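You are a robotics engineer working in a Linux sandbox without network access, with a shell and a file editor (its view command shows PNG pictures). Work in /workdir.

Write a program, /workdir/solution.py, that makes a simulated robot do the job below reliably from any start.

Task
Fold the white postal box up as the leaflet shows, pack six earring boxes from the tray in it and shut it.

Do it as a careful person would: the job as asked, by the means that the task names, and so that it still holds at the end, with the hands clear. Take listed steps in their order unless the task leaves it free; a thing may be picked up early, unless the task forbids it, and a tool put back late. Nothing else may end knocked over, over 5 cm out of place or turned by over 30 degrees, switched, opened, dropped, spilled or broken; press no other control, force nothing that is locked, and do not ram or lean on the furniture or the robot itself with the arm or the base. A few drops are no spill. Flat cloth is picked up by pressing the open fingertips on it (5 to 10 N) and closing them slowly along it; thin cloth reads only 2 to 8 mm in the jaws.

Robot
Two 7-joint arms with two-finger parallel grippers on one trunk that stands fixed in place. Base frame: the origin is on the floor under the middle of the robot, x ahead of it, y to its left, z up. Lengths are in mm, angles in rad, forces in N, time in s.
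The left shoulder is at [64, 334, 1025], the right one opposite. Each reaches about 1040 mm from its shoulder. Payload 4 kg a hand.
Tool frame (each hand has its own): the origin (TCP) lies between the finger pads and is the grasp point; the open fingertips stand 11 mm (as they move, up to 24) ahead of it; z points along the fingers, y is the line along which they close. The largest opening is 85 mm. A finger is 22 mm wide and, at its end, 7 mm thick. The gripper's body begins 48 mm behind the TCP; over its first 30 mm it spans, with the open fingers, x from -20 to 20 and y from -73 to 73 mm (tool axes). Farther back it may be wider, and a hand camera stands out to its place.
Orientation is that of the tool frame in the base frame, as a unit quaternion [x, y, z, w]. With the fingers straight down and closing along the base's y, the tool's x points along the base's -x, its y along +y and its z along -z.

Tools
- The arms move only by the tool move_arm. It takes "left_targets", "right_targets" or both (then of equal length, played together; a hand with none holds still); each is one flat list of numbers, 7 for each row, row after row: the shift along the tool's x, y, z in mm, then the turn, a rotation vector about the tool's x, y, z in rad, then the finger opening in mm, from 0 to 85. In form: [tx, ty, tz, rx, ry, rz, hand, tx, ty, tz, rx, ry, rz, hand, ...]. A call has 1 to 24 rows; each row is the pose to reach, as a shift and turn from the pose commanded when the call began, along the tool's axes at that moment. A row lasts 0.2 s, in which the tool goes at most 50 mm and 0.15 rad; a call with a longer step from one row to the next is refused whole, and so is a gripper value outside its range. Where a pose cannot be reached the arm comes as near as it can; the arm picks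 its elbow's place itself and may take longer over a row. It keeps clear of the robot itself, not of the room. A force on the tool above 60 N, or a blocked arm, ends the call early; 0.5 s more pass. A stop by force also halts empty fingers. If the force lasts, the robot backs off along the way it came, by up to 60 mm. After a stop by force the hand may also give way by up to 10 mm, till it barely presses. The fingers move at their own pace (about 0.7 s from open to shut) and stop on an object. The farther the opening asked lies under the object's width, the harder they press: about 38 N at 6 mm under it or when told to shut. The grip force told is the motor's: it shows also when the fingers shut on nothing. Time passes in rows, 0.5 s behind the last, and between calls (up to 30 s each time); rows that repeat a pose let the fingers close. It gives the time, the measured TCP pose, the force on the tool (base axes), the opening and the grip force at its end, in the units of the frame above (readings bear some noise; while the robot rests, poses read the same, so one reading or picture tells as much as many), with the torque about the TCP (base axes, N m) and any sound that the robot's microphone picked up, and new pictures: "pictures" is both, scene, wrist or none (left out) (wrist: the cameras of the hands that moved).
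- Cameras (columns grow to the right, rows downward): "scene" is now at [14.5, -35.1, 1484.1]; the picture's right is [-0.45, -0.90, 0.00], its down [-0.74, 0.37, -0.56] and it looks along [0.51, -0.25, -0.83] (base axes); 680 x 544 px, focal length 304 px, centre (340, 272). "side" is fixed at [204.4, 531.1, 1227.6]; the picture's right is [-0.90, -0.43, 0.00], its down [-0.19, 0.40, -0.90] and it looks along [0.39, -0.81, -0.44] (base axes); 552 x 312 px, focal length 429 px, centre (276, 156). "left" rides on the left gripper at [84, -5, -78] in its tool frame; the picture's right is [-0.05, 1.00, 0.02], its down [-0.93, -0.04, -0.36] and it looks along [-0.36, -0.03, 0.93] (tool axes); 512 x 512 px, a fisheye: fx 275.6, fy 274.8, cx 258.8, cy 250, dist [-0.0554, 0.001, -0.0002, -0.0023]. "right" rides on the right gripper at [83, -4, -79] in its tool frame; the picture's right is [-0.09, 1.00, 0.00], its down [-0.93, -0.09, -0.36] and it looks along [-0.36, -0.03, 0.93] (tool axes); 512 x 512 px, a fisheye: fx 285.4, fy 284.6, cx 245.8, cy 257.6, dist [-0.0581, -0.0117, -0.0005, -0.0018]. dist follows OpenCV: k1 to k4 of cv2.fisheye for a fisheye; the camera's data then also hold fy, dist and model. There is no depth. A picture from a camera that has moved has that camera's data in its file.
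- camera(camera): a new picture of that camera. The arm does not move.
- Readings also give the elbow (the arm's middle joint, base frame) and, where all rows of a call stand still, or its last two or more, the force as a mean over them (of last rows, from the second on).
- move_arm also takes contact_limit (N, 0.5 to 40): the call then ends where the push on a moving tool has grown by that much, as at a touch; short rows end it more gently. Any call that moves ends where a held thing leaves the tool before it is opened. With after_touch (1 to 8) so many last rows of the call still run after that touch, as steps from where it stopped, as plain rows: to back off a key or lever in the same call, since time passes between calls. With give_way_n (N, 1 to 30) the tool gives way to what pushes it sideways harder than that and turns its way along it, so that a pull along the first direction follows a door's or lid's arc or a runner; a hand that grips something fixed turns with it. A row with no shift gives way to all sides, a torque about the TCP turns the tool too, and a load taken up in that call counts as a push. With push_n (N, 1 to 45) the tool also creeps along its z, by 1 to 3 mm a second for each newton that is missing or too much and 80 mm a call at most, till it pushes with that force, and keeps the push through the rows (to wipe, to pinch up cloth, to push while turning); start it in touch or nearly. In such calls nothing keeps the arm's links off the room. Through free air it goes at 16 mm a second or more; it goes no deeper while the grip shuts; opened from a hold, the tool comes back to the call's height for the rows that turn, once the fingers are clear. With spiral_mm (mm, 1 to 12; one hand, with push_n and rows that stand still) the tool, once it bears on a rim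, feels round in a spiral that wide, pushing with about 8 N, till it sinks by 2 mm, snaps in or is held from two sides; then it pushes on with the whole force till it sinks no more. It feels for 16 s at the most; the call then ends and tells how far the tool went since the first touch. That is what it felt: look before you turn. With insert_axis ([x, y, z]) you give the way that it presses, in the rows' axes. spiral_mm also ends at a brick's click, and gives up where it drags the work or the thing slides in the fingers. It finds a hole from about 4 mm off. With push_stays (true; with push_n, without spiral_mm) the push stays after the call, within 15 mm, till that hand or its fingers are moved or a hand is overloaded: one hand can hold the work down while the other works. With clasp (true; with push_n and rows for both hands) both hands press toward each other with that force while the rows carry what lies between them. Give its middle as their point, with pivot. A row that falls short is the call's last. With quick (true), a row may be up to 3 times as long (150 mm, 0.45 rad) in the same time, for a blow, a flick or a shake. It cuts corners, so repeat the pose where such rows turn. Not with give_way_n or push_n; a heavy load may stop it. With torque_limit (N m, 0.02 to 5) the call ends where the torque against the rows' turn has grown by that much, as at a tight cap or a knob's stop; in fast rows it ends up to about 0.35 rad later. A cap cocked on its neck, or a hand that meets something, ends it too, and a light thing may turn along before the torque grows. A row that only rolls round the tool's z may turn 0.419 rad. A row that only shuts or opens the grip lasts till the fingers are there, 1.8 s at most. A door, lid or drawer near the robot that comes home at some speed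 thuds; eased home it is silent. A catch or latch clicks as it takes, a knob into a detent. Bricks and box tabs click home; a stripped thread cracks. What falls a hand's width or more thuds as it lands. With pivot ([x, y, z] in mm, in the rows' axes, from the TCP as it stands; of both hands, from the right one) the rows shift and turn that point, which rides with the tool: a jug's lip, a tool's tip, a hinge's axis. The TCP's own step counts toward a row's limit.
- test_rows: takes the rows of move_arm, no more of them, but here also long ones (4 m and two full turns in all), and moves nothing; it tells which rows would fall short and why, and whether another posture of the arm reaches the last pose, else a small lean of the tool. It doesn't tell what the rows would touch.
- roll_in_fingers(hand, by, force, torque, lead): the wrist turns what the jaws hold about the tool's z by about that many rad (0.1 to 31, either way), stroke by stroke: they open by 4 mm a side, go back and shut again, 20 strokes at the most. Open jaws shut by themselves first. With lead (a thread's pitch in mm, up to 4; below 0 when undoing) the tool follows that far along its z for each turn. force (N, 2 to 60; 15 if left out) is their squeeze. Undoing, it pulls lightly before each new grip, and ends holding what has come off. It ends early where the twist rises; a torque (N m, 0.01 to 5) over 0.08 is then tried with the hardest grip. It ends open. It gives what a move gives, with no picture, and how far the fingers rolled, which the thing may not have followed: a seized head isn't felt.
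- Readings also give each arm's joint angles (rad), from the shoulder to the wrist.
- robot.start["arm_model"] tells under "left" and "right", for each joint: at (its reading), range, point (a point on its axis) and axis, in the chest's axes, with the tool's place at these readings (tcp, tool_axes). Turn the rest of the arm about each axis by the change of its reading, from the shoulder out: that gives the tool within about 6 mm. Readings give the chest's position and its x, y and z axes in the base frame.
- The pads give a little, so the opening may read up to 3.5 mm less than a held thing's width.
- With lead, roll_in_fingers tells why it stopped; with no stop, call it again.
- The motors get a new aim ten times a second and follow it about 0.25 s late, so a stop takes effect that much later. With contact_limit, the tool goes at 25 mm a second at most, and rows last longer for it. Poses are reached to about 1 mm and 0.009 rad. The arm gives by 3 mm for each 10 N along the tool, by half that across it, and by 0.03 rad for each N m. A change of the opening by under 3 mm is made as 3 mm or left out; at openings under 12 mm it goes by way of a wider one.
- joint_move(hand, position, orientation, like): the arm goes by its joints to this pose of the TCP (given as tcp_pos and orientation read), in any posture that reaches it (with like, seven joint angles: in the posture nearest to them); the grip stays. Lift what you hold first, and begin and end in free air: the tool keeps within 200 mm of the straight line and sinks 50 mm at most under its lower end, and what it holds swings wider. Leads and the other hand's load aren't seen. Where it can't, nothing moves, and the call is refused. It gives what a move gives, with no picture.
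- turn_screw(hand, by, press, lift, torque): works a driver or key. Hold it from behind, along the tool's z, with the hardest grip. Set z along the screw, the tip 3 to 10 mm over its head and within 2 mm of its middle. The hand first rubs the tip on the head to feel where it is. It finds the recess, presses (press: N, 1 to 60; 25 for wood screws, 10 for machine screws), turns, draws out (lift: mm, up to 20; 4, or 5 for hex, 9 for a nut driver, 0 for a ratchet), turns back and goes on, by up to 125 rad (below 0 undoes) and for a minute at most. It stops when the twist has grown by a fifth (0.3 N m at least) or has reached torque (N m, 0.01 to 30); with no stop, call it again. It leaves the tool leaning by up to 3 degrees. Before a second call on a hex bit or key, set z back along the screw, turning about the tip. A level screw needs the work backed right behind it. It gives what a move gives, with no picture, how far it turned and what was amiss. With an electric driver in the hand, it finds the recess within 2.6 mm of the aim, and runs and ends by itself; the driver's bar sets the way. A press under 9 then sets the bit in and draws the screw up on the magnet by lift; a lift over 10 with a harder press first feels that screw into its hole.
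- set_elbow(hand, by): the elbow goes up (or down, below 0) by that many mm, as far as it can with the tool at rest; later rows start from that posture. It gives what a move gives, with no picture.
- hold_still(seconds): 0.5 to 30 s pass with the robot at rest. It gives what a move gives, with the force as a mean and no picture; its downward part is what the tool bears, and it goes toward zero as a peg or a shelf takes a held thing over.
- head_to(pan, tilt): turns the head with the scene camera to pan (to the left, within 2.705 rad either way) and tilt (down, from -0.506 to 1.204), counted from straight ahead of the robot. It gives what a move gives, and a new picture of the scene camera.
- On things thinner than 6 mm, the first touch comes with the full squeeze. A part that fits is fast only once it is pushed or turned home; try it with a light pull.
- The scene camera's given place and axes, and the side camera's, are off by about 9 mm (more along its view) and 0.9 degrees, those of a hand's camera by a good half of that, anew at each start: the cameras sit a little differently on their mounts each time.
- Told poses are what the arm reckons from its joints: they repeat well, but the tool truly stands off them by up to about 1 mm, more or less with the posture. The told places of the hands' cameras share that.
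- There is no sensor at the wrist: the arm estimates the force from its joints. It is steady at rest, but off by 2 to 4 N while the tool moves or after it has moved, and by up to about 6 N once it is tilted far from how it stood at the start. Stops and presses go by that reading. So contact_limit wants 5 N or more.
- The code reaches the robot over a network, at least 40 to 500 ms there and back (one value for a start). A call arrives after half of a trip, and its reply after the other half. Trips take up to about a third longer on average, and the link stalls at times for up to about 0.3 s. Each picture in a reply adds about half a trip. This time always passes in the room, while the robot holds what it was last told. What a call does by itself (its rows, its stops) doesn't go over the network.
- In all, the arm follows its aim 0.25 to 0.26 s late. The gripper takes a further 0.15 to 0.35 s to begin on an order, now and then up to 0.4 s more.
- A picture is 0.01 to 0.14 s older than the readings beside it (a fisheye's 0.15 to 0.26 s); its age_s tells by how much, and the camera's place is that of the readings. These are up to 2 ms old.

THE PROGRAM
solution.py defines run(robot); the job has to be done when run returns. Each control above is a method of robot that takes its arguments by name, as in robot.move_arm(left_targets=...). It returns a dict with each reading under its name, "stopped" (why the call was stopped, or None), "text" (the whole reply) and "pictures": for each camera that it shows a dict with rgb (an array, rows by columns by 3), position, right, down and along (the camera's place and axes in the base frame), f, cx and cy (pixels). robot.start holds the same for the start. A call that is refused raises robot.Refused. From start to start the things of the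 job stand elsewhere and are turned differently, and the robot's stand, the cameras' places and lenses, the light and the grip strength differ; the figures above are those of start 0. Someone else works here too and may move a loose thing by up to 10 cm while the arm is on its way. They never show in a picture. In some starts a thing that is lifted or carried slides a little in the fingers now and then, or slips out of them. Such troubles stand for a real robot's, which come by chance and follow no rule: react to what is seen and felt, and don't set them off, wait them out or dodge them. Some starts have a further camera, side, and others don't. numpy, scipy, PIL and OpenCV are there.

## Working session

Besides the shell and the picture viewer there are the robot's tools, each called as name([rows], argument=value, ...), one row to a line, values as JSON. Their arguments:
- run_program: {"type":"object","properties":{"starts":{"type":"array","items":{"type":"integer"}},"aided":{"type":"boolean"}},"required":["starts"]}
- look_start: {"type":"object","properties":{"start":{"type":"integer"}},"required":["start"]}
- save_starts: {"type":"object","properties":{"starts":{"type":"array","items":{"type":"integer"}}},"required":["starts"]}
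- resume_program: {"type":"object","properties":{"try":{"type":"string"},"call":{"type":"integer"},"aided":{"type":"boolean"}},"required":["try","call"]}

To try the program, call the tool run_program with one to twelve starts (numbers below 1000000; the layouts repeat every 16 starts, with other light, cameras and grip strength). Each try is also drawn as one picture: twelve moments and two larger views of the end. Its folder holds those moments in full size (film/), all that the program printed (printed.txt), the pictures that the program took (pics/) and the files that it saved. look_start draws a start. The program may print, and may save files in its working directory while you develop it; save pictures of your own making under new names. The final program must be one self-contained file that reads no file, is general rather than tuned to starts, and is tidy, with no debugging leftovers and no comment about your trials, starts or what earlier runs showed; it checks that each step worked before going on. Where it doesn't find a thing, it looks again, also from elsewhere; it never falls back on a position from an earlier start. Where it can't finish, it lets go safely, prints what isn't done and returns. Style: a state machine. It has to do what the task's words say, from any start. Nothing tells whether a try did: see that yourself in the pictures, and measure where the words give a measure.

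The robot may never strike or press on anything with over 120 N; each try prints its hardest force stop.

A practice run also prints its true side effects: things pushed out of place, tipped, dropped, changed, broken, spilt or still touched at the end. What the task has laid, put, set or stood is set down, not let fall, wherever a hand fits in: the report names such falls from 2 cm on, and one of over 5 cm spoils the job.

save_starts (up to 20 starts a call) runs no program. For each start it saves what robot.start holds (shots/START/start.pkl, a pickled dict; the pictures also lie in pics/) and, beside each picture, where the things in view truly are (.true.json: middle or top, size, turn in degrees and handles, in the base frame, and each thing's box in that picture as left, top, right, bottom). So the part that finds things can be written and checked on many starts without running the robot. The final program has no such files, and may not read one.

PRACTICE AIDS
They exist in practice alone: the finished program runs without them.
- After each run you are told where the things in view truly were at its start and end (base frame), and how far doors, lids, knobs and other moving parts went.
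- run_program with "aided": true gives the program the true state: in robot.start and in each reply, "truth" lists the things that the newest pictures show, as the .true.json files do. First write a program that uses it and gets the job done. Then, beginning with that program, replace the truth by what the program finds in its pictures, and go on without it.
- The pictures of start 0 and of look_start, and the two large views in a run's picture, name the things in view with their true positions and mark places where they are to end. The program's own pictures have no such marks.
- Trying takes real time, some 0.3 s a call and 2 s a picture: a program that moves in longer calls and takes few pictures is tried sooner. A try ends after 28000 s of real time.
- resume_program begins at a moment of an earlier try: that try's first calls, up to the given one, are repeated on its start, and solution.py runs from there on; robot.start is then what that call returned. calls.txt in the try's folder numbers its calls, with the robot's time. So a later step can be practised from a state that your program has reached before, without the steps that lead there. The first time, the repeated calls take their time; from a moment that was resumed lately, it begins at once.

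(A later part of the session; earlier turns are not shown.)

run_program(starts=[604,605,606,607,608,609,610,611])

```text
start 604: the program ran to its end; ended at 1140 s after 568 calls; force stops 0; side effects: none; picture: runs/095_start604/film.png
truly, at the start (base frame, mm): white postal box middle [526.0, -14.0, 751.0], turned 19.0 degrees; earring box middle [522.0, -250.0, 762.0], turned -159.0 degrees; white postal box inside top [526.0, -12.0, 753.0], turned 19.0 degrees; earring box middle [611.0, -219.0, 762.0], turned 90.0 degrees; earring box middle [601.0, -306.0, 762.0], turned -92.0 degrees; earring box middle [543.0, -316.0, 762.0], turned -19.0 degrees; earring box middle [460.0, -258.0, 762.0], turned -140.0 degrees; earring box middle [471.0, -337.0, 762.0], turned 160.0 degrees; white postal box back wall middle [498.0, 69.0, 751.0], turned to -0.0 degrees (shut 90.0, open 0.0); white postal box left back ear middle [394.0, 33.0, 751.0], turned to 0.0 degrees (shut 90.0, open 0.0); white postal box lid middle [472.0, 147.0, 751.0], turned to -0.0 degrees (shut 90.0, open 0.0); white postal box left lid wing middle [376.0, 118.0, 751.0], turned to 0.0 degrees (shut 90.0, open 0.0); white postal box left side middle [422.0, -49.0, 751.0], turned to 0.0 degrees (shut 90.0, open 0.0); white postal box right back ear middle [603.0, 103.0, 751.0], turned to 0.0 degrees (shut 90.0, open 0.0); white postal box lid flap middle [447.0, 221.0, 751.0], turned to 0.0 degrees (shut 90.0, open 0.0); white postal box right lid wing middle [566.0, 182.0, 751.0], turned to 0.0 degrees (shut 90.0, open 0.0)
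truly, at the end (base frame, mm): white postal box middle [433.0, -29.0, 751.0], turned -6.0 degrees; earring box middle [386.0, 4.0, 761.0], turned 84.0 degrees; white postal box inside top [433.0, -27.0, 753.0], turned -6.0 degrees; earring box middle [485.0, -5.0, 761.0], turned 174.0 degrees; earring box middle [381.0, -40.0, 761.0], turned -96.0 degrees; earring box middle [480.0, -50.0, 761.0], turned -96.0 degrees; earring box middle [428.0, -52.0, 761.0], turned -96.0 degrees; earring box middle [435.0, 3.0, 761.0], turned 174.0 degrees; white postal box wall top middle [426.0, -95.0, 788.0], turned to 87.4 degrees (shut 90.0, open 0.0); white postal box lid middle [434.0, -22.0, 788.0], turned to 93.9 degrees (shut 90.0, open 0.0); white postal box lid flap middle [427.0, -87.0, 773.0], turned to 85.1 degrees (shut 90.0, open 0.0); white postal box inner wall middle [427.0, -91.0, 770.0], turned to 91.5 degrees (shut 90.0, open 0.0); white postal box front wall middle [426.0, -98.0, 770.0], turned to 89.1 degrees (shut 90.0, open 0.0); white postal box right front ear middle [495.0, -102.0, 770.0], turned to 89.4 degrees (shut 90.0, open 0.0); white postal box left front ear middle [358.0, -88.0, 769.0], turned to 89.5 degrees (shut 90.0, open 0.0); white postal box left lid wing middle [348.0, -16.0, 774.0], turned to 96.0 degrees (shut 90.0, open 0.0)
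truly, parts that move: white postal box back wall turns from 90 (shut) to 0 (open) degrees: -0 at the start, -0 to 91.1 on the way, 86.9 at the end; white postal box left back ear turns from 90 (shut) to 0 (open) degrees: 0 at the start, -68 to 167.5 on the way, 99.1 at the end; white postal box lid turns from 90 (shut) to 0 (open) degrees: -0 at the start, -0 to 93.9 on the way, 93.9 at the end; white postal box left lid wing turns from 90 (shut) to 0 (open) degrees: 0 at the start, 0 to 160.8 on the way, 96 at the end; white postal box left side turns from 90 (shut) to 0 (open) degrees: 0 at the start, 0 to 157.1 on the way, 90.9 at the end; white postal box right back ear turns from 90 (shut) to 0 (open) degrees: 0 at the start, -27.9 to 163 on the way, 95.5 at the end; white postal box lid flap turns from 90 (shut) to 0 (open) degrees: 0 at the start, 0 to 101.6 on the way, 85.1 at the end; white postal box right lid wing turns from 90 (shut) to 0 (open) degrees: 0 at the start, 0 to 158.3 on the way, 94.4 at the end
The box is folded, packed with six earring boxes and shut.

start 605: the program ran to its end; ended at 1182 s after 580 calls; force stops 0; side effects: none; picture: runs/095_start605/film.png
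truly, at the start (base frame, mm): white postal box middle [483.0, -16.0, 747.0], turned -7.0 degrees; earring box middle [680.0, -316.0, 757.0], turned -23.0 degrees; white postal box inside top [483.0, -14.0, 748.0], turned -7.0 degrees; earring box middle [532.0, -260.0, 757.0], turned -170.0 degrees; earring box middle [638.0, -377.0, 757.0], turned 102.0 degrees; earring box middle [525.0, -316.0, 757.0], turned -83.0 degrees; earring box middle [619.0, -286.0, 757.0], turned 42.0 degrees; earring box middle [572.0, -352.0, 757.0], turned -32.0 degrees; tray middle [590.0, -321.0, 751.0], turned 61.0 degrees; white postal box right side middle [592.0, -30.0, 747.0], turned to 0.0 degrees (shut 90.0, open 0.0); white postal box right back ear middle [603.0, 56.0, 747.0], turned to 0.0 degrees (shut 90.0, open 0.0); white postal box back wall middle [494.0, 71.0, 747.0], turned to -0.0 degrees (shut 90.0, open 0.0); white postal box right lid wing middle [605.0, 142.0, 747.0], turned to 0.0 degrees (shut 90.0, open 0.0); white postal box front wall middle [472.0, -103.0, 747.0], turned to -0.0 degrees (shut 90.0, open 0.0); white postal box lid middle [505.0, 153.0, 747.0], turned to -0.0 degrees (shut 90.0, open 0.0); white postal box right front ear middle [581.0, -118.0, 747.0], turned to 0.0 degrees (shut 90.0, open 0.0)
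truly, at the end (base frame, mm): white postal box middle [451.0, -58.0, 747.0], turned 0.0 degrees; earring box middle [400.0, -29.0, 756.0], turned -90.0 degrees; white postal box inside top [451.0, -56.0, 748.0], turned 0.0 degrees; earring box middle [500.0, -30.0, 756.0], turned 90.0 degrees; earring box middle [400.0, -76.0, 756.0], turned -180.0 degrees; earring box middle [500.0, -75.0, 756.0], turned 180.0 degrees; earring box middle [450.0, -83.0, 756.0], turned 90.0 degrees; earring box middle [450.0, -27.0, 756.0], turned 0.0 degrees; white postal box lid middle [451.0, -51.0, 783.0], turned to 93.6 degrees (shut 90.0, open 0.0); white postal box wall top middle [451.0, -124.0, 784.0], turned to 88.1 degrees (shut 90.0, open 0.0); white postal box lid flap middle [451.0, -116.0, 769.0], turned to 85.5 degrees (shut 90.0, open 0.0); white postal box left lid wing middle [366.0, -53.0, 770.0], turned to 95.8 degrees (shut 90.0, open 0.0); white postal box inner wall middle [451.0, -120.0, 766.0], turned to 90.8 degrees (shut 90.0, open 0.0); white postal box front wall middle [451.0, -127.0, 766.0], turned to 89.1 degrees (shut 90.0, open 0.0); white postal box back wall middle [451.0, 12.0, 766.0], turned to 86.7 degrees (shut 90.0, open 0.0); white postal box left side middle [360.0, -58.0, 766.0], turned to 90.0 degrees (shut 90.0, open 0.0)
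truly, parts that move: white postal box right side turns from 90 (shut) to 0 (open) degrees: 0 at the start, 0 to 146.2 on the way, 88.8 at the end; white postal box right back ear turns from 90 (shut) to 0 (open) degrees: 0 at the start, -27.9 to 164.9 on the way, 97.9 at the end; white postal box back wall turns from 90 (shut) to 0 (open) degrees: -0 at the start, -0.1 to 91.2 on the way, 86.7 at the end; white postal box right lid wing turns from 90 (shut) to 0 (open) degrees: 0 at the start, 0 to 161.2 on the way, 96.3 at the end; white postal box front wall turns from 90 (shut) to 0 (open) degrees: -0 at the start, -0 to 91.7 on the way, 89.1 at the end; white postal box lid turns from 90 (shut) to 0 (open) degrees: -0 at the start, -0 to 93.6 on the way, 93.6 at the end; white postal box right front ear turns from 90 (shut) to 0 (open) degrees: 0 at the start, -27.9 to 158.6 on the way, 89.4 at the end; white postal box lid flap turns from 90 (shut) to 0 (open) degrees: 0 at the start, 0 to 105.1 on the way, 85.5 at the end
The box is folded, packed with six earring boxes and shut.

start 606: the program ran to its end; ended at 1142 s after 576 calls; force stops 0; side effects: none; picture: runs/095_start606/film.png
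truly, at the start (base frame, mm): white postal box middle [431.0, 70.0, 749.0], turned -57.0 degrees; earring box middle [553.0, -133.0, 759.0], turned -147.0 degrees; white postal box inside top [432.0, 71.0, 750.0], turned -57.0 degrees; earring box middle [458.0, -270.0, 759.0], turned 30.0 degrees; earring box middle [585.0, -209.0, 759.0], turned 160.0 degrees; earring box middle [518.0, -235.0, 759.0], turned -124.0 degrees; earring box middle [494.0, -180.0, 759.0], turned -149.0 degrees; earring box middle [435.0, -201.0, 759.0], turned 177.0 degrees; tray middle [505.0, -201.0, 753.0], turned 111.0 degrees; white postal box back wall middle [505.0, 117.0, 749.0], turned to -0.0 degrees (shut 90.0, open 0.0); white postal box left side middle [371.0, 162.0, 749.0], turned to 0.0 degrees (shut 90.0, open 0.0); white postal box front wall middle [357.0, 22.0, 749.0], turned to -0.0 degrees (shut 90.0, open 0.0); white postal box right side middle [490.0, -23.0, 749.0], turned to 0.0 degrees (shut 90.0, open 0.0); white postal box left back ear middle [445.0, 209.0, 749.0], turned to 0.0 degrees (shut 90.0, open 0.0); white postal box right back ear middle [563.0, 24.0, 749.0], turned to 0.0 degrees (shut 90.0, open 0.0); white postal box wall top middle [339.0, 11.0, 749.0], turned to -0.0 degrees (shut 90.0, open 0.0)
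truly, at the end (base frame, mm): white postal box middle [441.0, -14.0, 749.0], turned -2.0 degrees; earring box middle [392.0, 15.0, 758.0], turned 177.0 degrees; white postal box inside top [441.0, -13.0, 750.0], turned -2.0 degrees; earring box middle [491.0, 12.0, 758.0], turned 178.0 degrees; earring box middle [390.0, -29.0, 758.0], turned 178.0 degrees; earring box middle [490.0, -34.0, 758.0], turned -2.0 degrees; earring box middle [441.0, -38.0, 758.0], turned -91.0 degrees; earring box middle [442.0, 19.0, 758.0], turned 178.0 degrees; white postal box lid middle [441.0, -7.0, 786.0], turned to 92.8 degrees (shut 90.0, open 0.0); white postal box wall top middle [439.0, -80.0, 786.0], turned to 86.8 degrees (shut 90.0, open 0.0); white postal box lid flap middle [439.0, -72.0, 773.0], turned to 86.2 degrees (shut 90.0, open 0.0); white postal box inner wall middle [439.0, -77.0, 768.0], turned to 92.1 degrees (shut 90.0, open 0.0); white postal box front wall middle [439.0, -84.0, 767.0], turned to 89.1 degrees (shut 90.0, open 0.0); white postal box right lid wing middle [527.0, -13.0, 773.0], turned to 95.7 degrees (shut 90.0, open 0.0); white postal box left lid wing middle [356.0, -7.0, 773.0], turned to 95.2 degrees (shut 90.0, open 0.0); white postal box back wall middle [444.0, 56.0, 767.0], turned to 86.7 degrees (shut 90.0, open 0.0)
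truly, parts that move: white postal box back wall turns from 90 (shut) to 0 (open) degrees: -0 at the start, -0.3 to 91.1 on the way, 86.7 at the end; white postal box left side turns from 90 (shut) to 0 (open) degrees: 0 at the start, 0 to 157.4 on the way, 89.6 at the end; white postal box front wall turns from 90 (shut) to 0 (open) degrees: -0 at the start, -0 to 91.5 on the way, 89.1 at the end; white postal box right side turns from 90 (shut) to 0 (open) degrees: 0 at the start, 0 to 146.2 on the way, 88.8 at the end; white postal box left back ear turns from 90 (shut) to 0 (open) degrees: 0 at the start, -69.3 to 167.8 on the way, 99.3 at the end; white postal box right back ear turns from 90 (shut) to 0 (open) degrees: 0 at the start, -27.9 to 165.5 on the way, 97.6 at the end; white postal box wall top turns from 90 (shut) to 0 (open) degrees: -0 at the start, -0 to 98.7 on the way, 86.8 at the end; white postal box left lid wing turns from 90 (shut) to 0 (open) degrees: 0 at the start, 0 to 160.4 on the way, 95.2 at the end
The box is folded, packed with six earring boxes and shut.

start 607: the program ran to its end; ended at 1185 s after 628 calls; force stops 0; side effects: none; picture: runs/095_start607/film.png
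truly, at the start (base frame, mm): white postal box middle [435.0, 22.0, 749.0], turned -40.0 degrees; earring box middle [477.0, -218.0, 760.0], turned 115.0 degrees; white postal box inside top [436.0, 23.0, 751.0], turned -40.0 degrees; earring box middle [611.0, -289.0, 760.0], turned 38.0 degrees; earring box middle [532.0, -298.0, 760.0], turned 164.0 degrees; earring box middle [467.0, -283.0, 760.0], turned -119.0 degrees; earring box middle [546.0, -224.0, 760.0], turned -74.0 degrees; earring box middle [608.0, -222.0, 760.0], turned -31.0 degrees; white postal box front wall middle [379.0, -46.0, 749.0], turned to -0.0 degrees (shut 90.0, open 0.0); white postal box wall top middle [365.0, -62.0, 749.0], turned to -0.0 degrees (shut 90.0, open 0.0); white postal box inner wall middle [351.0, -79.0, 749.0], turned to 0.0 degrees (shut 90.0, open 0.0); white postal box left front ear middle [294.0, 24.0, 749.0], turned to 0.0 degrees (shut 90.0, open 0.0); white postal box left side middle [350.0, 92.0, 749.0], turned to 0.0 degrees (shut 90.0, open 0.0); white postal box right front ear middle [463.0, -116.0, 749.0], turned to 0.0 degrees (shut 90.0, open 0.0); white postal box back wall middle [491.0, 90.0, 749.0], turned to -0.0 degrees (shut 90.0, open 0.0); white postal box right side middle [520.0, -48.0, 749.0], turned to 0.0 degrees (shut 90.0, open 0.0)
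truly, at the end (base frame, mm): white postal box middle [450.0, -45.0, 749.0], turned -3.0 degrees; earring box middle [401.0, -14.0, 759.0], turned 87.0 degrees; white postal box inside top [450.0, -44.0, 751.0], turned -3.0 degrees; earring box middle [500.0, -18.0, 759.0], turned -93.0 degrees; earring box middle [399.0, -58.0, 759.0], turned 177.0 degrees; earring box middle [499.0, -65.0, 759.0], turned 177.0 degrees; earring box middle [449.0, -71.0, 759.0], turned -2.0 degrees; earring box middle [452.0, -14.0, 759.0], turned 87.0 degrees; white postal box wall top middle [446.0, -111.0, 786.0], turned to 91.5 degrees (shut 90.0, open 0.0); white postal box lid middle [450.0, -38.0, 785.0], turned to 94.9 degrees (shut 90.0, open 0.0); white postal box lid flap middle [447.0, -103.0, 769.0], turned to 84.2 degrees (shut 90.0, open 0.0); white postal box inner wall middle [446.0, -107.0, 768.0], turned to 87.4 degrees (shut 90.0, open 0.0); white postal box front wall middle [446.0, -114.0, 768.0], turned to 89.2 degrees (shut 90.0, open 0.0); white postal box left front ear middle [378.0, -107.0, 768.0], turned to 89.5 degrees (shut 90.0, open 0.0); white postal box left lid wing middle [365.0, -36.0, 772.0], turned to 99.8 degrees (shut 90.0, open 0.0); white postal box left side middle [359.0, -40.0, 768.0], turned to 90.9 degrees (shut 90.0, open 0.0)
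truly, parts that move: white postal box front wall turns from 90 (shut) to 0 (open) degrees: -0 at the start, -0 to 91.6 on the way, 89.2 at the end; white postal box wall top turns from 90 (shut) to 0 (open) degrees: -0 at the start, -0 to 98.6 on the way, 91.5 at the end; white postal box inner wall turns from 90 (shut) to 0 (open) degrees: 0 at the start, 0 to 101.9 on the way, 87.4 at the end; white postal box left front ear turns from 90 (shut) to 0 (open) degrees: 0 at the start, -68.1 to 162.1 on the way, 89.5 at the end; white postal box left side turns from 90 (shut) to 0 (open) degrees: 0 at the start, 0 to 157.1 on the way, 90.9 at the end; white postal box right front ear turns from 90 (shut) to 0 (open) degrees: 0 at the start, -55.4 to 157 on the way, 89.5 at the end; white postal box back wall turns from 90 (shut) to 0 (open) degrees: -0 at the start, -0.2 to 91.2 on the way, 86.4 at the end; white postal box right side turns from 90 (shut) to 0 (open) degrees: 0 at the start, 0 to 153.4 on the way, 90.1 at the end
fold_near_wing: the left wing stands at 2 degrees
pick_case: the earring box is not between the fingers
The box is folded, packed with six earring boxes and shut.

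start 608: the program ran to its end; ended at 1371 s after 604 calls; force stops 0; side effects: none; picture: runs/095_start608/film.png
truly, at the start (base frame, mm): white postal box middle [481.0, -141.0, 745.0], turned -109.0 degrees; earring box middle [419.0, -414.0, 756.0], turned 16.0 degrees; white postal box inside top [483.0, -142.0, 747.0], turned -109.0 degrees; earring box middle [565.0, -411.0, 756.0], turned -109.0 degrees; earring box middle [429.0, -353.0, 756.0], turned -92.0 degrees; earring box middle [496.0, -415.0, 756.0], turned -169.0 degrees; earring box middle [501.0, -353.0, 756.0], turned 38.0 degrees; earring box middle [574.0, -339.0, 756.0], turned 87.0 degrees; white postal box left front ear middle [433.0, -8.0, 745.0], turned to 0.0 degrees (shut 90.0, open 0.0); white postal box inner wall middle [357.0, -99.0, 745.0], turned to 0.0 degrees (shut 90.0, open 0.0); white postal box wall top middle [378.0, -106.0, 745.0], turned to -0.0 degrees (shut 90.0, open 0.0); white postal box front wall middle [398.0, -113.0, 745.0], turned to -0.0 degrees (shut 90.0, open 0.0); white postal box left side middle [517.0, -37.0, 745.0], turned to 0.0 degrees (shut 90.0, open 0.0); white postal box right front ear middle [362.0, -216.0, 745.0], turned to 0.0 degrees (shut 90.0, open 0.0); tray middle [501.0, -389.0, 749.0], turned -90.0 degrees; white postal box left back ear middle [599.0, -65.0, 745.0], turned to 0.0 degrees (shut 90.0, open 0.0)
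truly, at the end (base frame, mm): white postal box middle [439.0, -114.0, 745.0], turned -1.0 degrees; earring box middle [389.0, -84.0, 755.0], turned -2.0 degrees; white postal box inside top [439.0, -112.0, 747.0], turned -1.0 degrees; earring box middle [488.0, -86.0, 755.0], turned 178.0 degrees; earring box middle [388.0, -131.0, 755.0], turned 178.0 degrees; earring box middle [488.0, -135.0, 755.0], turned -91.0 degrees; earring box middle [438.0, -139.0, 755.0], turned 0.0 degrees; earring box middle [437.0, -82.0, 755.0], turned 178.0 degrees; white postal box lid middle [439.0, -106.0, 782.0], turned to 93.6 degrees (shut 90.0, open 0.0); white postal box wall top middle [437.0, -180.0, 782.0], turned to 86.2 degrees (shut 90.0, open 0.0); white postal box left lid wing middle [354.0, -107.0, 769.0], turned to 97.3 degrees (shut 90.0, open 0.0); white postal box back wall middle [440.0, -43.0, 764.0], turned to 86.4 degrees (shut 90.0, open 0.0); white postal box lid flap middle [437.0, -171.0, 768.0], turned to 85.4 degrees (shut 90.0, open 0.0); white postal box left side middle [348.0, -112.0, 764.0], turned to 90.8 degrees (shut 90.0, open 0.0); white postal box left back ear middle [370.0, -48.0, 763.0], turned to 94.3 degrees (shut 90.0, open 0.0); white postal box inner wall middle [437.0, -176.0, 764.0], turned to 92.7 degrees (shut 90.0, open 0.0)
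truly, parts that move: white postal box left front ear turns from 90 (shut) to 0 (open) degrees: 0 at the start, -59.6 to 160.8 on the way, 89.5 at the end; white postal box inner wall turns from 90 (shut) to 0 (open) degrees: 0 at the start, 0 to 109 on the way, 92.7 at the end; white postal box wall top turns from 90 (shut) to 0 (open) degrees: -0 at the start, -0 to 98.6 on the way, 86.2 at the end; white postal box front wall turns from 90 (shut) to 0 (open) degrees: -0 at the start, -0 to 91.7 on the way, 89.2 at the end; white postal box left side turns from 90 (shut) to 0 (open) degrees: 0 at the start, 0 to 154.5 on the way, 90.8 at the end; white postal box right front ear turns from 90 (shut) to 0 (open) degrees: 0 at the start, -33.1 to 159 on the way, 89.4 at the end; white postal box left back ear turns from 90 (shut) to 0 (open) degrees: 0 at the start, -59.6 to 171.3 on the way, 94.3 at the end; white postal box right side turns from 90 (shut) to 0 (open) degrees: 0 at the start, 0 to 147.5 on the way, 89.5 at the end
pick_case: the earring box has moved
The box is folded, packed with six earring boxes and shut.

start 609: the program ran to its end; ended at 1270 s after 602 calls; force stops 0; side effects: none; picture: runs/095_start609/film.png
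truly, at the start (base frame, mm): white postal box middle [413.0, -138.0, 739.0], turned -90.0 degrees; earring box middle [409.0, -324.0, 749.0], turned -1.0 degrees; white postal box inside top [414.0, -138.0, 740.0], turned -90.0 degrees; earring box middle [477.0, -338.0, 749.0], turned 33.0 degrees; earring box middle [410.0, -404.0, 749.0], turned 84.0 degrees; earring box middle [473.0, -401.0, 749.0], turned -71.0 degrees; earring box middle [570.0, -402.0, 749.0], turned -66.0 degrees; earring box middle [556.0, -318.0, 749.0], turned 87.0 degrees; white postal box left side middle [412.0, -28.0, 739.0], turned to 0.0 degrees (shut 90.0, open 0.0); white postal box left front ear middle [323.0, -29.0, 739.0], turned to 0.0 degrees (shut 90.0, open 0.0); white postal box left back ear middle [499.0, -28.0, 739.0], turned to 0.0 degrees (shut 90.0, open 0.0); white postal box front wall middle [325.0, -138.0, 739.0], turned to -0.0 degrees (shut 90.0, open 0.0); white postal box wall top middle [303.0, -139.0, 739.0], turned to -0.0 degrees (shut 90.0, open 0.0); white postal box inner wall middle [281.0, -139.0, 739.0], turned to 0.0 degrees (shut 90.0, open 0.0); white postal box back wall middle [500.0, -137.0, 739.0], turned to -0.0 degrees (shut 90.0, open 0.0); tray middle [489.0, -365.0, 743.0], turned -87.0 degrees
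truly, at the end (base frame, mm): white postal box middle [432.0, -82.0, 739.0], turned 0.0 degrees; earring box middle [382.0, -54.0, 748.0], turned 1.0 degrees; white postal box inside top [432.0, -80.0, 740.0], turned 0.0 degrees; earring box middle [481.0, -53.0, 748.0], turned -90.0 degrees; earring box middle [382.0, -100.0, 748.0], turned 91.0 degrees; earring box middle [481.0, -98.0, 748.0], turned -90.0 degrees; earring box middle [432.0, -107.0, 748.0], turned 92.0 degrees; earring box middle [431.0, -51.0, 748.0], turned 91.0 degrees; white postal box lid middle [432.0, -75.0, 775.0], turned to 94.1 degrees (shut 90.0, open 0.0); white postal box wall top middle [432.0, -148.0, 776.0], turned to 90.2 degrees (shut 90.0, open 0.0); white postal box lid flap middle [432.0, -140.0, 761.0], turned to 84.8 degrees (shut 90.0, open 0.0); white postal box inner wall middle [432.0, -144.0, 758.0], turned to 88.7 degrees (shut 90.0, open 0.0); white postal box back wall middle [431.0, -12.0, 757.0], turned to 86.0 degrees (shut 90.0, open 0.0); white postal box left lid wing middle [346.0, -78.0, 762.0], turned to 96.2 degrees (shut 90.0, open 0.0); white postal box front wall middle [432.0, -151.0, 757.0], turned to 89.1 degrees (shut 90.0, open 0.0); white postal box right lid wing middle [518.0, -77.0, 762.0], turned to 94.4 degrees (shut 90.0, open 0.0)
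truly, parts that move: white postal box left side turns from 90 (shut) to 0 (open) degrees: 0 at the start, 0 to 158 on the way, 91.4 at the end; white postal box left front ear turns from 90 (shut) to 0 (open) degrees: 0 at the start, -71 to 165.3 on the way, 89.5 at the end; white postal box left back ear turns from 90 (shut) to 0 (open) degrees: 0 at the start, -71 to 171.1 on the way, 101.1 at the end; white postal box front wall turns from 90 (shut) to 0 (open) degrees: -0 at the start, -0 to 91.7 on the way, 89.1 at the end; white postal box wall top turns from 90 (shut) to 0 (open) degrees: -0 at the start, -0 to 98.7 on the way, 90.2 at the end; white postal box inner wall turns from 90 (shut) to 0 (open) degrees: 0 at the start, 0 to 108 on the way, 88.7 at the end; white postal box back wall turns from 90 (shut) to 0 (open) degrees: -0 at the start, -0.1 to 91.2 on the way, 86 at the end; white postal box right side turns from 90 (shut) to 0 (open) degrees: 0 at the start, 0 to 148.2 on the way, 89.4 at the end
The box is folded, packed with six earring boxes and shut.

start 610: the program ran to its end; ended at 1130 s after 591 calls; force stops 0; side effects: none; picture: runs/095_start610/film.png
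truly, at the start (base frame, mm): white postal box middle [430.0, -87.0, 735.0], turned -81.0 degrees; earring box middle [473.0, -246.0, 745.0], turned 84.0 degrees; white postal box inside top [432.0, -87.0, 736.0], turned -81.0 degrees; earring box middle [468.0, -315.0, 745.0], turned 70.0 degrees; earring box middle [388.0, -338.0, 745.0], turned -76.0 degrees; earring box middle [535.0, -316.0, 745.0], turned -29.0 degrees; earring box middle [538.0, -250.0, 745.0], turned -132.0 degrees; earring box middle [403.0, -260.0, 745.0], turned 129.0 degrees; white postal box left back ear middle [499.0, 35.0, 734.0], turned to 0.0 degrees (shut 90.0, open 0.0); white postal box left side middle [413.0, 22.0, 735.0], turned to 0.0 degrees (shut 90.0, open 0.0); white postal box back wall middle [517.0, -73.0, 734.0], turned to -0.0 degrees (shut 90.0, open 0.0); white postal box left lid wing middle [585.0, 40.0, 735.0], turned to 0.0 degrees (shut 90.0, open 0.0); white postal box left front ear middle [326.0, 7.0, 735.0], turned to -0.0 degrees (shut 90.0, open 0.0); white postal box lid middle [599.0, -60.0, 735.0], turned to 0.0 degrees (shut 90.0, open 0.0); white postal box front wall middle [344.0, -101.0, 735.0], turned to 0.0 degrees (shut 90.0, open 0.0); white postal box wall top middle [322.0, -105.0, 735.0], turned to -0.0 degrees (shut 90.0, open 0.0)
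truly, at the end (base frame, mm): white postal box middle [447.0, -49.0, 734.0], turned -2.0 degrees; earring box middle [398.0, -20.0, 744.0], turned 88.0 degrees; white postal box inside top [447.0, -47.0, 736.0], turned -2.0 degrees; earring box middle [498.0, -22.0, 744.0], turned 178.0 degrees; earring box middle [396.0, -65.0, 744.0], turned 87.0 degrees; earring box middle [497.0, -71.0, 744.0], turned -3.0 degrees; earring box middle [446.0, -73.0, 744.0], turned -1.0 degrees; earring box middle [447.0, -16.0, 744.0], turned -92.0 degrees; white postal box lid middle [448.0, -42.0, 772.0], turned to 93.3 degrees (shut 90.0, open 0.0); white postal box wall top middle [445.0, -115.0, 772.0], turned to 88.2 degrees (shut 90.0, open 0.0); white postal box lid flap middle [445.0, -107.0, 757.0], turned to 85.8 degrees (shut 90.0, open 0.0); white postal box inner wall middle [445.0, -111.0, 754.0], turned to 90.7 degrees (shut 90.0, open 0.0); white postal box front wall middle [445.0, -118.0, 753.0], turned to 89.1 degrees (shut 90.0, open 0.0); white postal box right lid wing middle [533.0, -48.0, 758.0], turned to 95.5 degrees (shut 90.0, open 0.0); white postal box left lid wing middle [362.0, -41.0, 758.0], turned to 96.8 degrees (shut 90.0, open 0.0); white postal box right front ear middle [514.0, -118.0, 753.0], turned to 89.4 degrees (shut 90.0, open 0.0)
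truly, parts that move: white postal box left back ear turns from 90 (shut) to 0 (open) degrees: 0 at the start, -71.1 to 167 on the way, 99.3 at the end; white postal box left side turns from 90 (shut) to 0 (open) degrees: 0 at the start, 0 to 158 on the way, 89.7 at the end; white postal box back wall turns from 90 (shut) to 0 (open) degrees: -0 at the start, -0.4 to 91.1 on the way, 86.6 at the end; white postal box left lid wing turns from 90 (shut) to 0 (open) degrees: 0 at the start, 0 to 162.1 on the way, 96.8 at the end; white postal box left front ear turns from 90 (shut) to 0 (open) degrees: -0 at the start, -71.2 to 163.2 on the way, 89.4 at the end; white postal box lid turns from 90 (shut) to 0 (open) degrees: 0 at the start, 0 to 93.3 on the way, 93.3 at the end; white postal box front wall turns from 90 (shut) to 0 (open) degrees: 0 at the start, 0 to 91.7 on the way, 89.1 at the end; white postal box wall top turns from 90 (shut) to 0 (open) degrees: -0 at the start, -0 to 98 on the way, 88.2 at the end
The box is folded, packed with six earring boxes and shut.

start 611: the program ran to its end; ended at 1143 s after 564 calls; force stops 0; side effects: none; picture: runs/095_start611/film.png
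truly, at the start (base frame, mm): white postal box middle [513.0, 7.0, 738.0], turned 55.0 degrees; earring box middle [536.0, -227.0, 748.0], turned 33.0 degrees; white postal box inside top [512.0, 8.0, 739.0], turned 55.0 degrees; earring box middle [559.0, -303.0, 748.0], turned 161.0 degrees; earring box middle [476.0, -244.0, 748.0], turned 151.0 degrees; earring box middle [416.0, -245.0, 748.0], turned -91.0 degrees; earring box middle [418.0, -309.0, 748.0], turned 170.0 degrees; earring box middle [478.0, -329.0, 748.0], turned 105.0 degrees; tray middle [482.0, -280.0, 742.0], turned -80.0 degrees; white postal box left back ear middle [379.0, -34.0, 738.0], turned to 0.0 degrees (shut 90.0, open 0.0); white postal box left lid wing middle [314.0, 23.0, 738.0], turned to 0.0 degrees (shut 90.0, open 0.0); white postal box back wall middle [441.0, 57.0, 738.0], turned to -0.0 degrees (shut 90.0, open 0.0); white postal box left side middle [451.0, -84.0, 738.0], turned to 0.0 degrees (shut 90.0, open 0.0); white postal box lid middle [373.0, 104.0, 738.0], turned to -0.0 degrees (shut 90.0, open 0.0); white postal box lid flap middle [309.0, 148.0, 738.0], turned to 0.0 degrees (shut 90.0, open 0.0); white postal box left front ear middle [523.0, -134.0, 738.0], turned to 0.0 degrees (shut 90.0, open 0.0)
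truly, at the end (base frame, mm): white postal box middle [453.0, -10.0, 738.0], turned -1.0 degrees; earring box middle [404.0, 19.0, 747.0], turned 89.0 degrees; white postal box inside top [454.0, -8.0, 739.0], turned -1.0 degrees; earring box middle [504.0, 17.0, 747.0], turned -2.0 degrees; earring box middle [403.0, -25.0, 747.0], turned -91.0 degrees; earring box middle [502.0, -27.0, 747.0], turned 89.0 degrees; earring box middle [450.0, -33.0, 747.0], turned 180.0 degrees; earring box middle [453.0, 23.0, 747.0], turned 179.0 degrees; white postal box lid middle [454.0, -3.0, 775.0], turned to 93.6 degrees (shut 90.0, open 0.0); white postal box wall top middle [452.0, -76.0, 775.0], turned to 88.6 degrees (shut 90.0, open 0.0); white postal box lid flap middle [452.0, -68.0, 760.0], turned to 85.4 degrees (shut 90.0, open 0.0); white postal box left lid wing middle [369.0, -4.0, 761.0], turned to 98.1 degrees (shut 90.0, open 0.0); white postal box inner wall middle [452.0, -72.0, 757.0], turned to 90.3 degrees (shut 90.0, open 0.0); white postal box front wall middle [452.0, -79.0, 757.0], turned to 89.1 degrees (shut 90.0, open 0.0); white postal box left side middle [362.0, -8.0, 757.0], turned to 90.1 degrees (shut 90.0, open 0.0); white postal box left front ear middle [383.0, -74.0, 756.0], turned to 89.5 degrees (shut 90.0, open 0.0)
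truly, parts that move: white postal box left back ear turns from 90 (shut) to 0 (open) degrees: 0 at the start, -68.4 to 170.8 on the way, 101.7 at the end; white postal box left lid wing turns from 90 (shut) to 0 (open) degrees: 0 at the start, 0 to 164.1 on the way, 98.1 at the end; white postal box back wall turns from 90 (shut) to 0 (open) degrees: -0 at the start, -0.2 to 91.2 on the way, 87.5 at the end; white postal box left side turns from 90 (shut) to 0 (open) degrees: 0 at the start, 0 to 157.2 on the way, 90.1 at the end; white postal box lid turns from 90 (shut) to 0 (open) degrees: -0 at the start, -0 to 93.6 on the way, 93.6 at the end; white postal box lid flap turns from 90 (shut) to 0 (open) degrees: 0 at the start, 0 to 100.9 on the way, 85.4 at the end; white postal box left front ear turns from 90 (shut) to 0 (open) degrees: 0 at the start, -68.5 to 163.2 on the way, 89.5 at the end; white postal box right lid wing turns from 90 (shut) to 0 (open) degrees: 0 at the start, 0 to 161 on the way, 96.1 at the end
The box is folded, packed with six earring boxes and shut.
```

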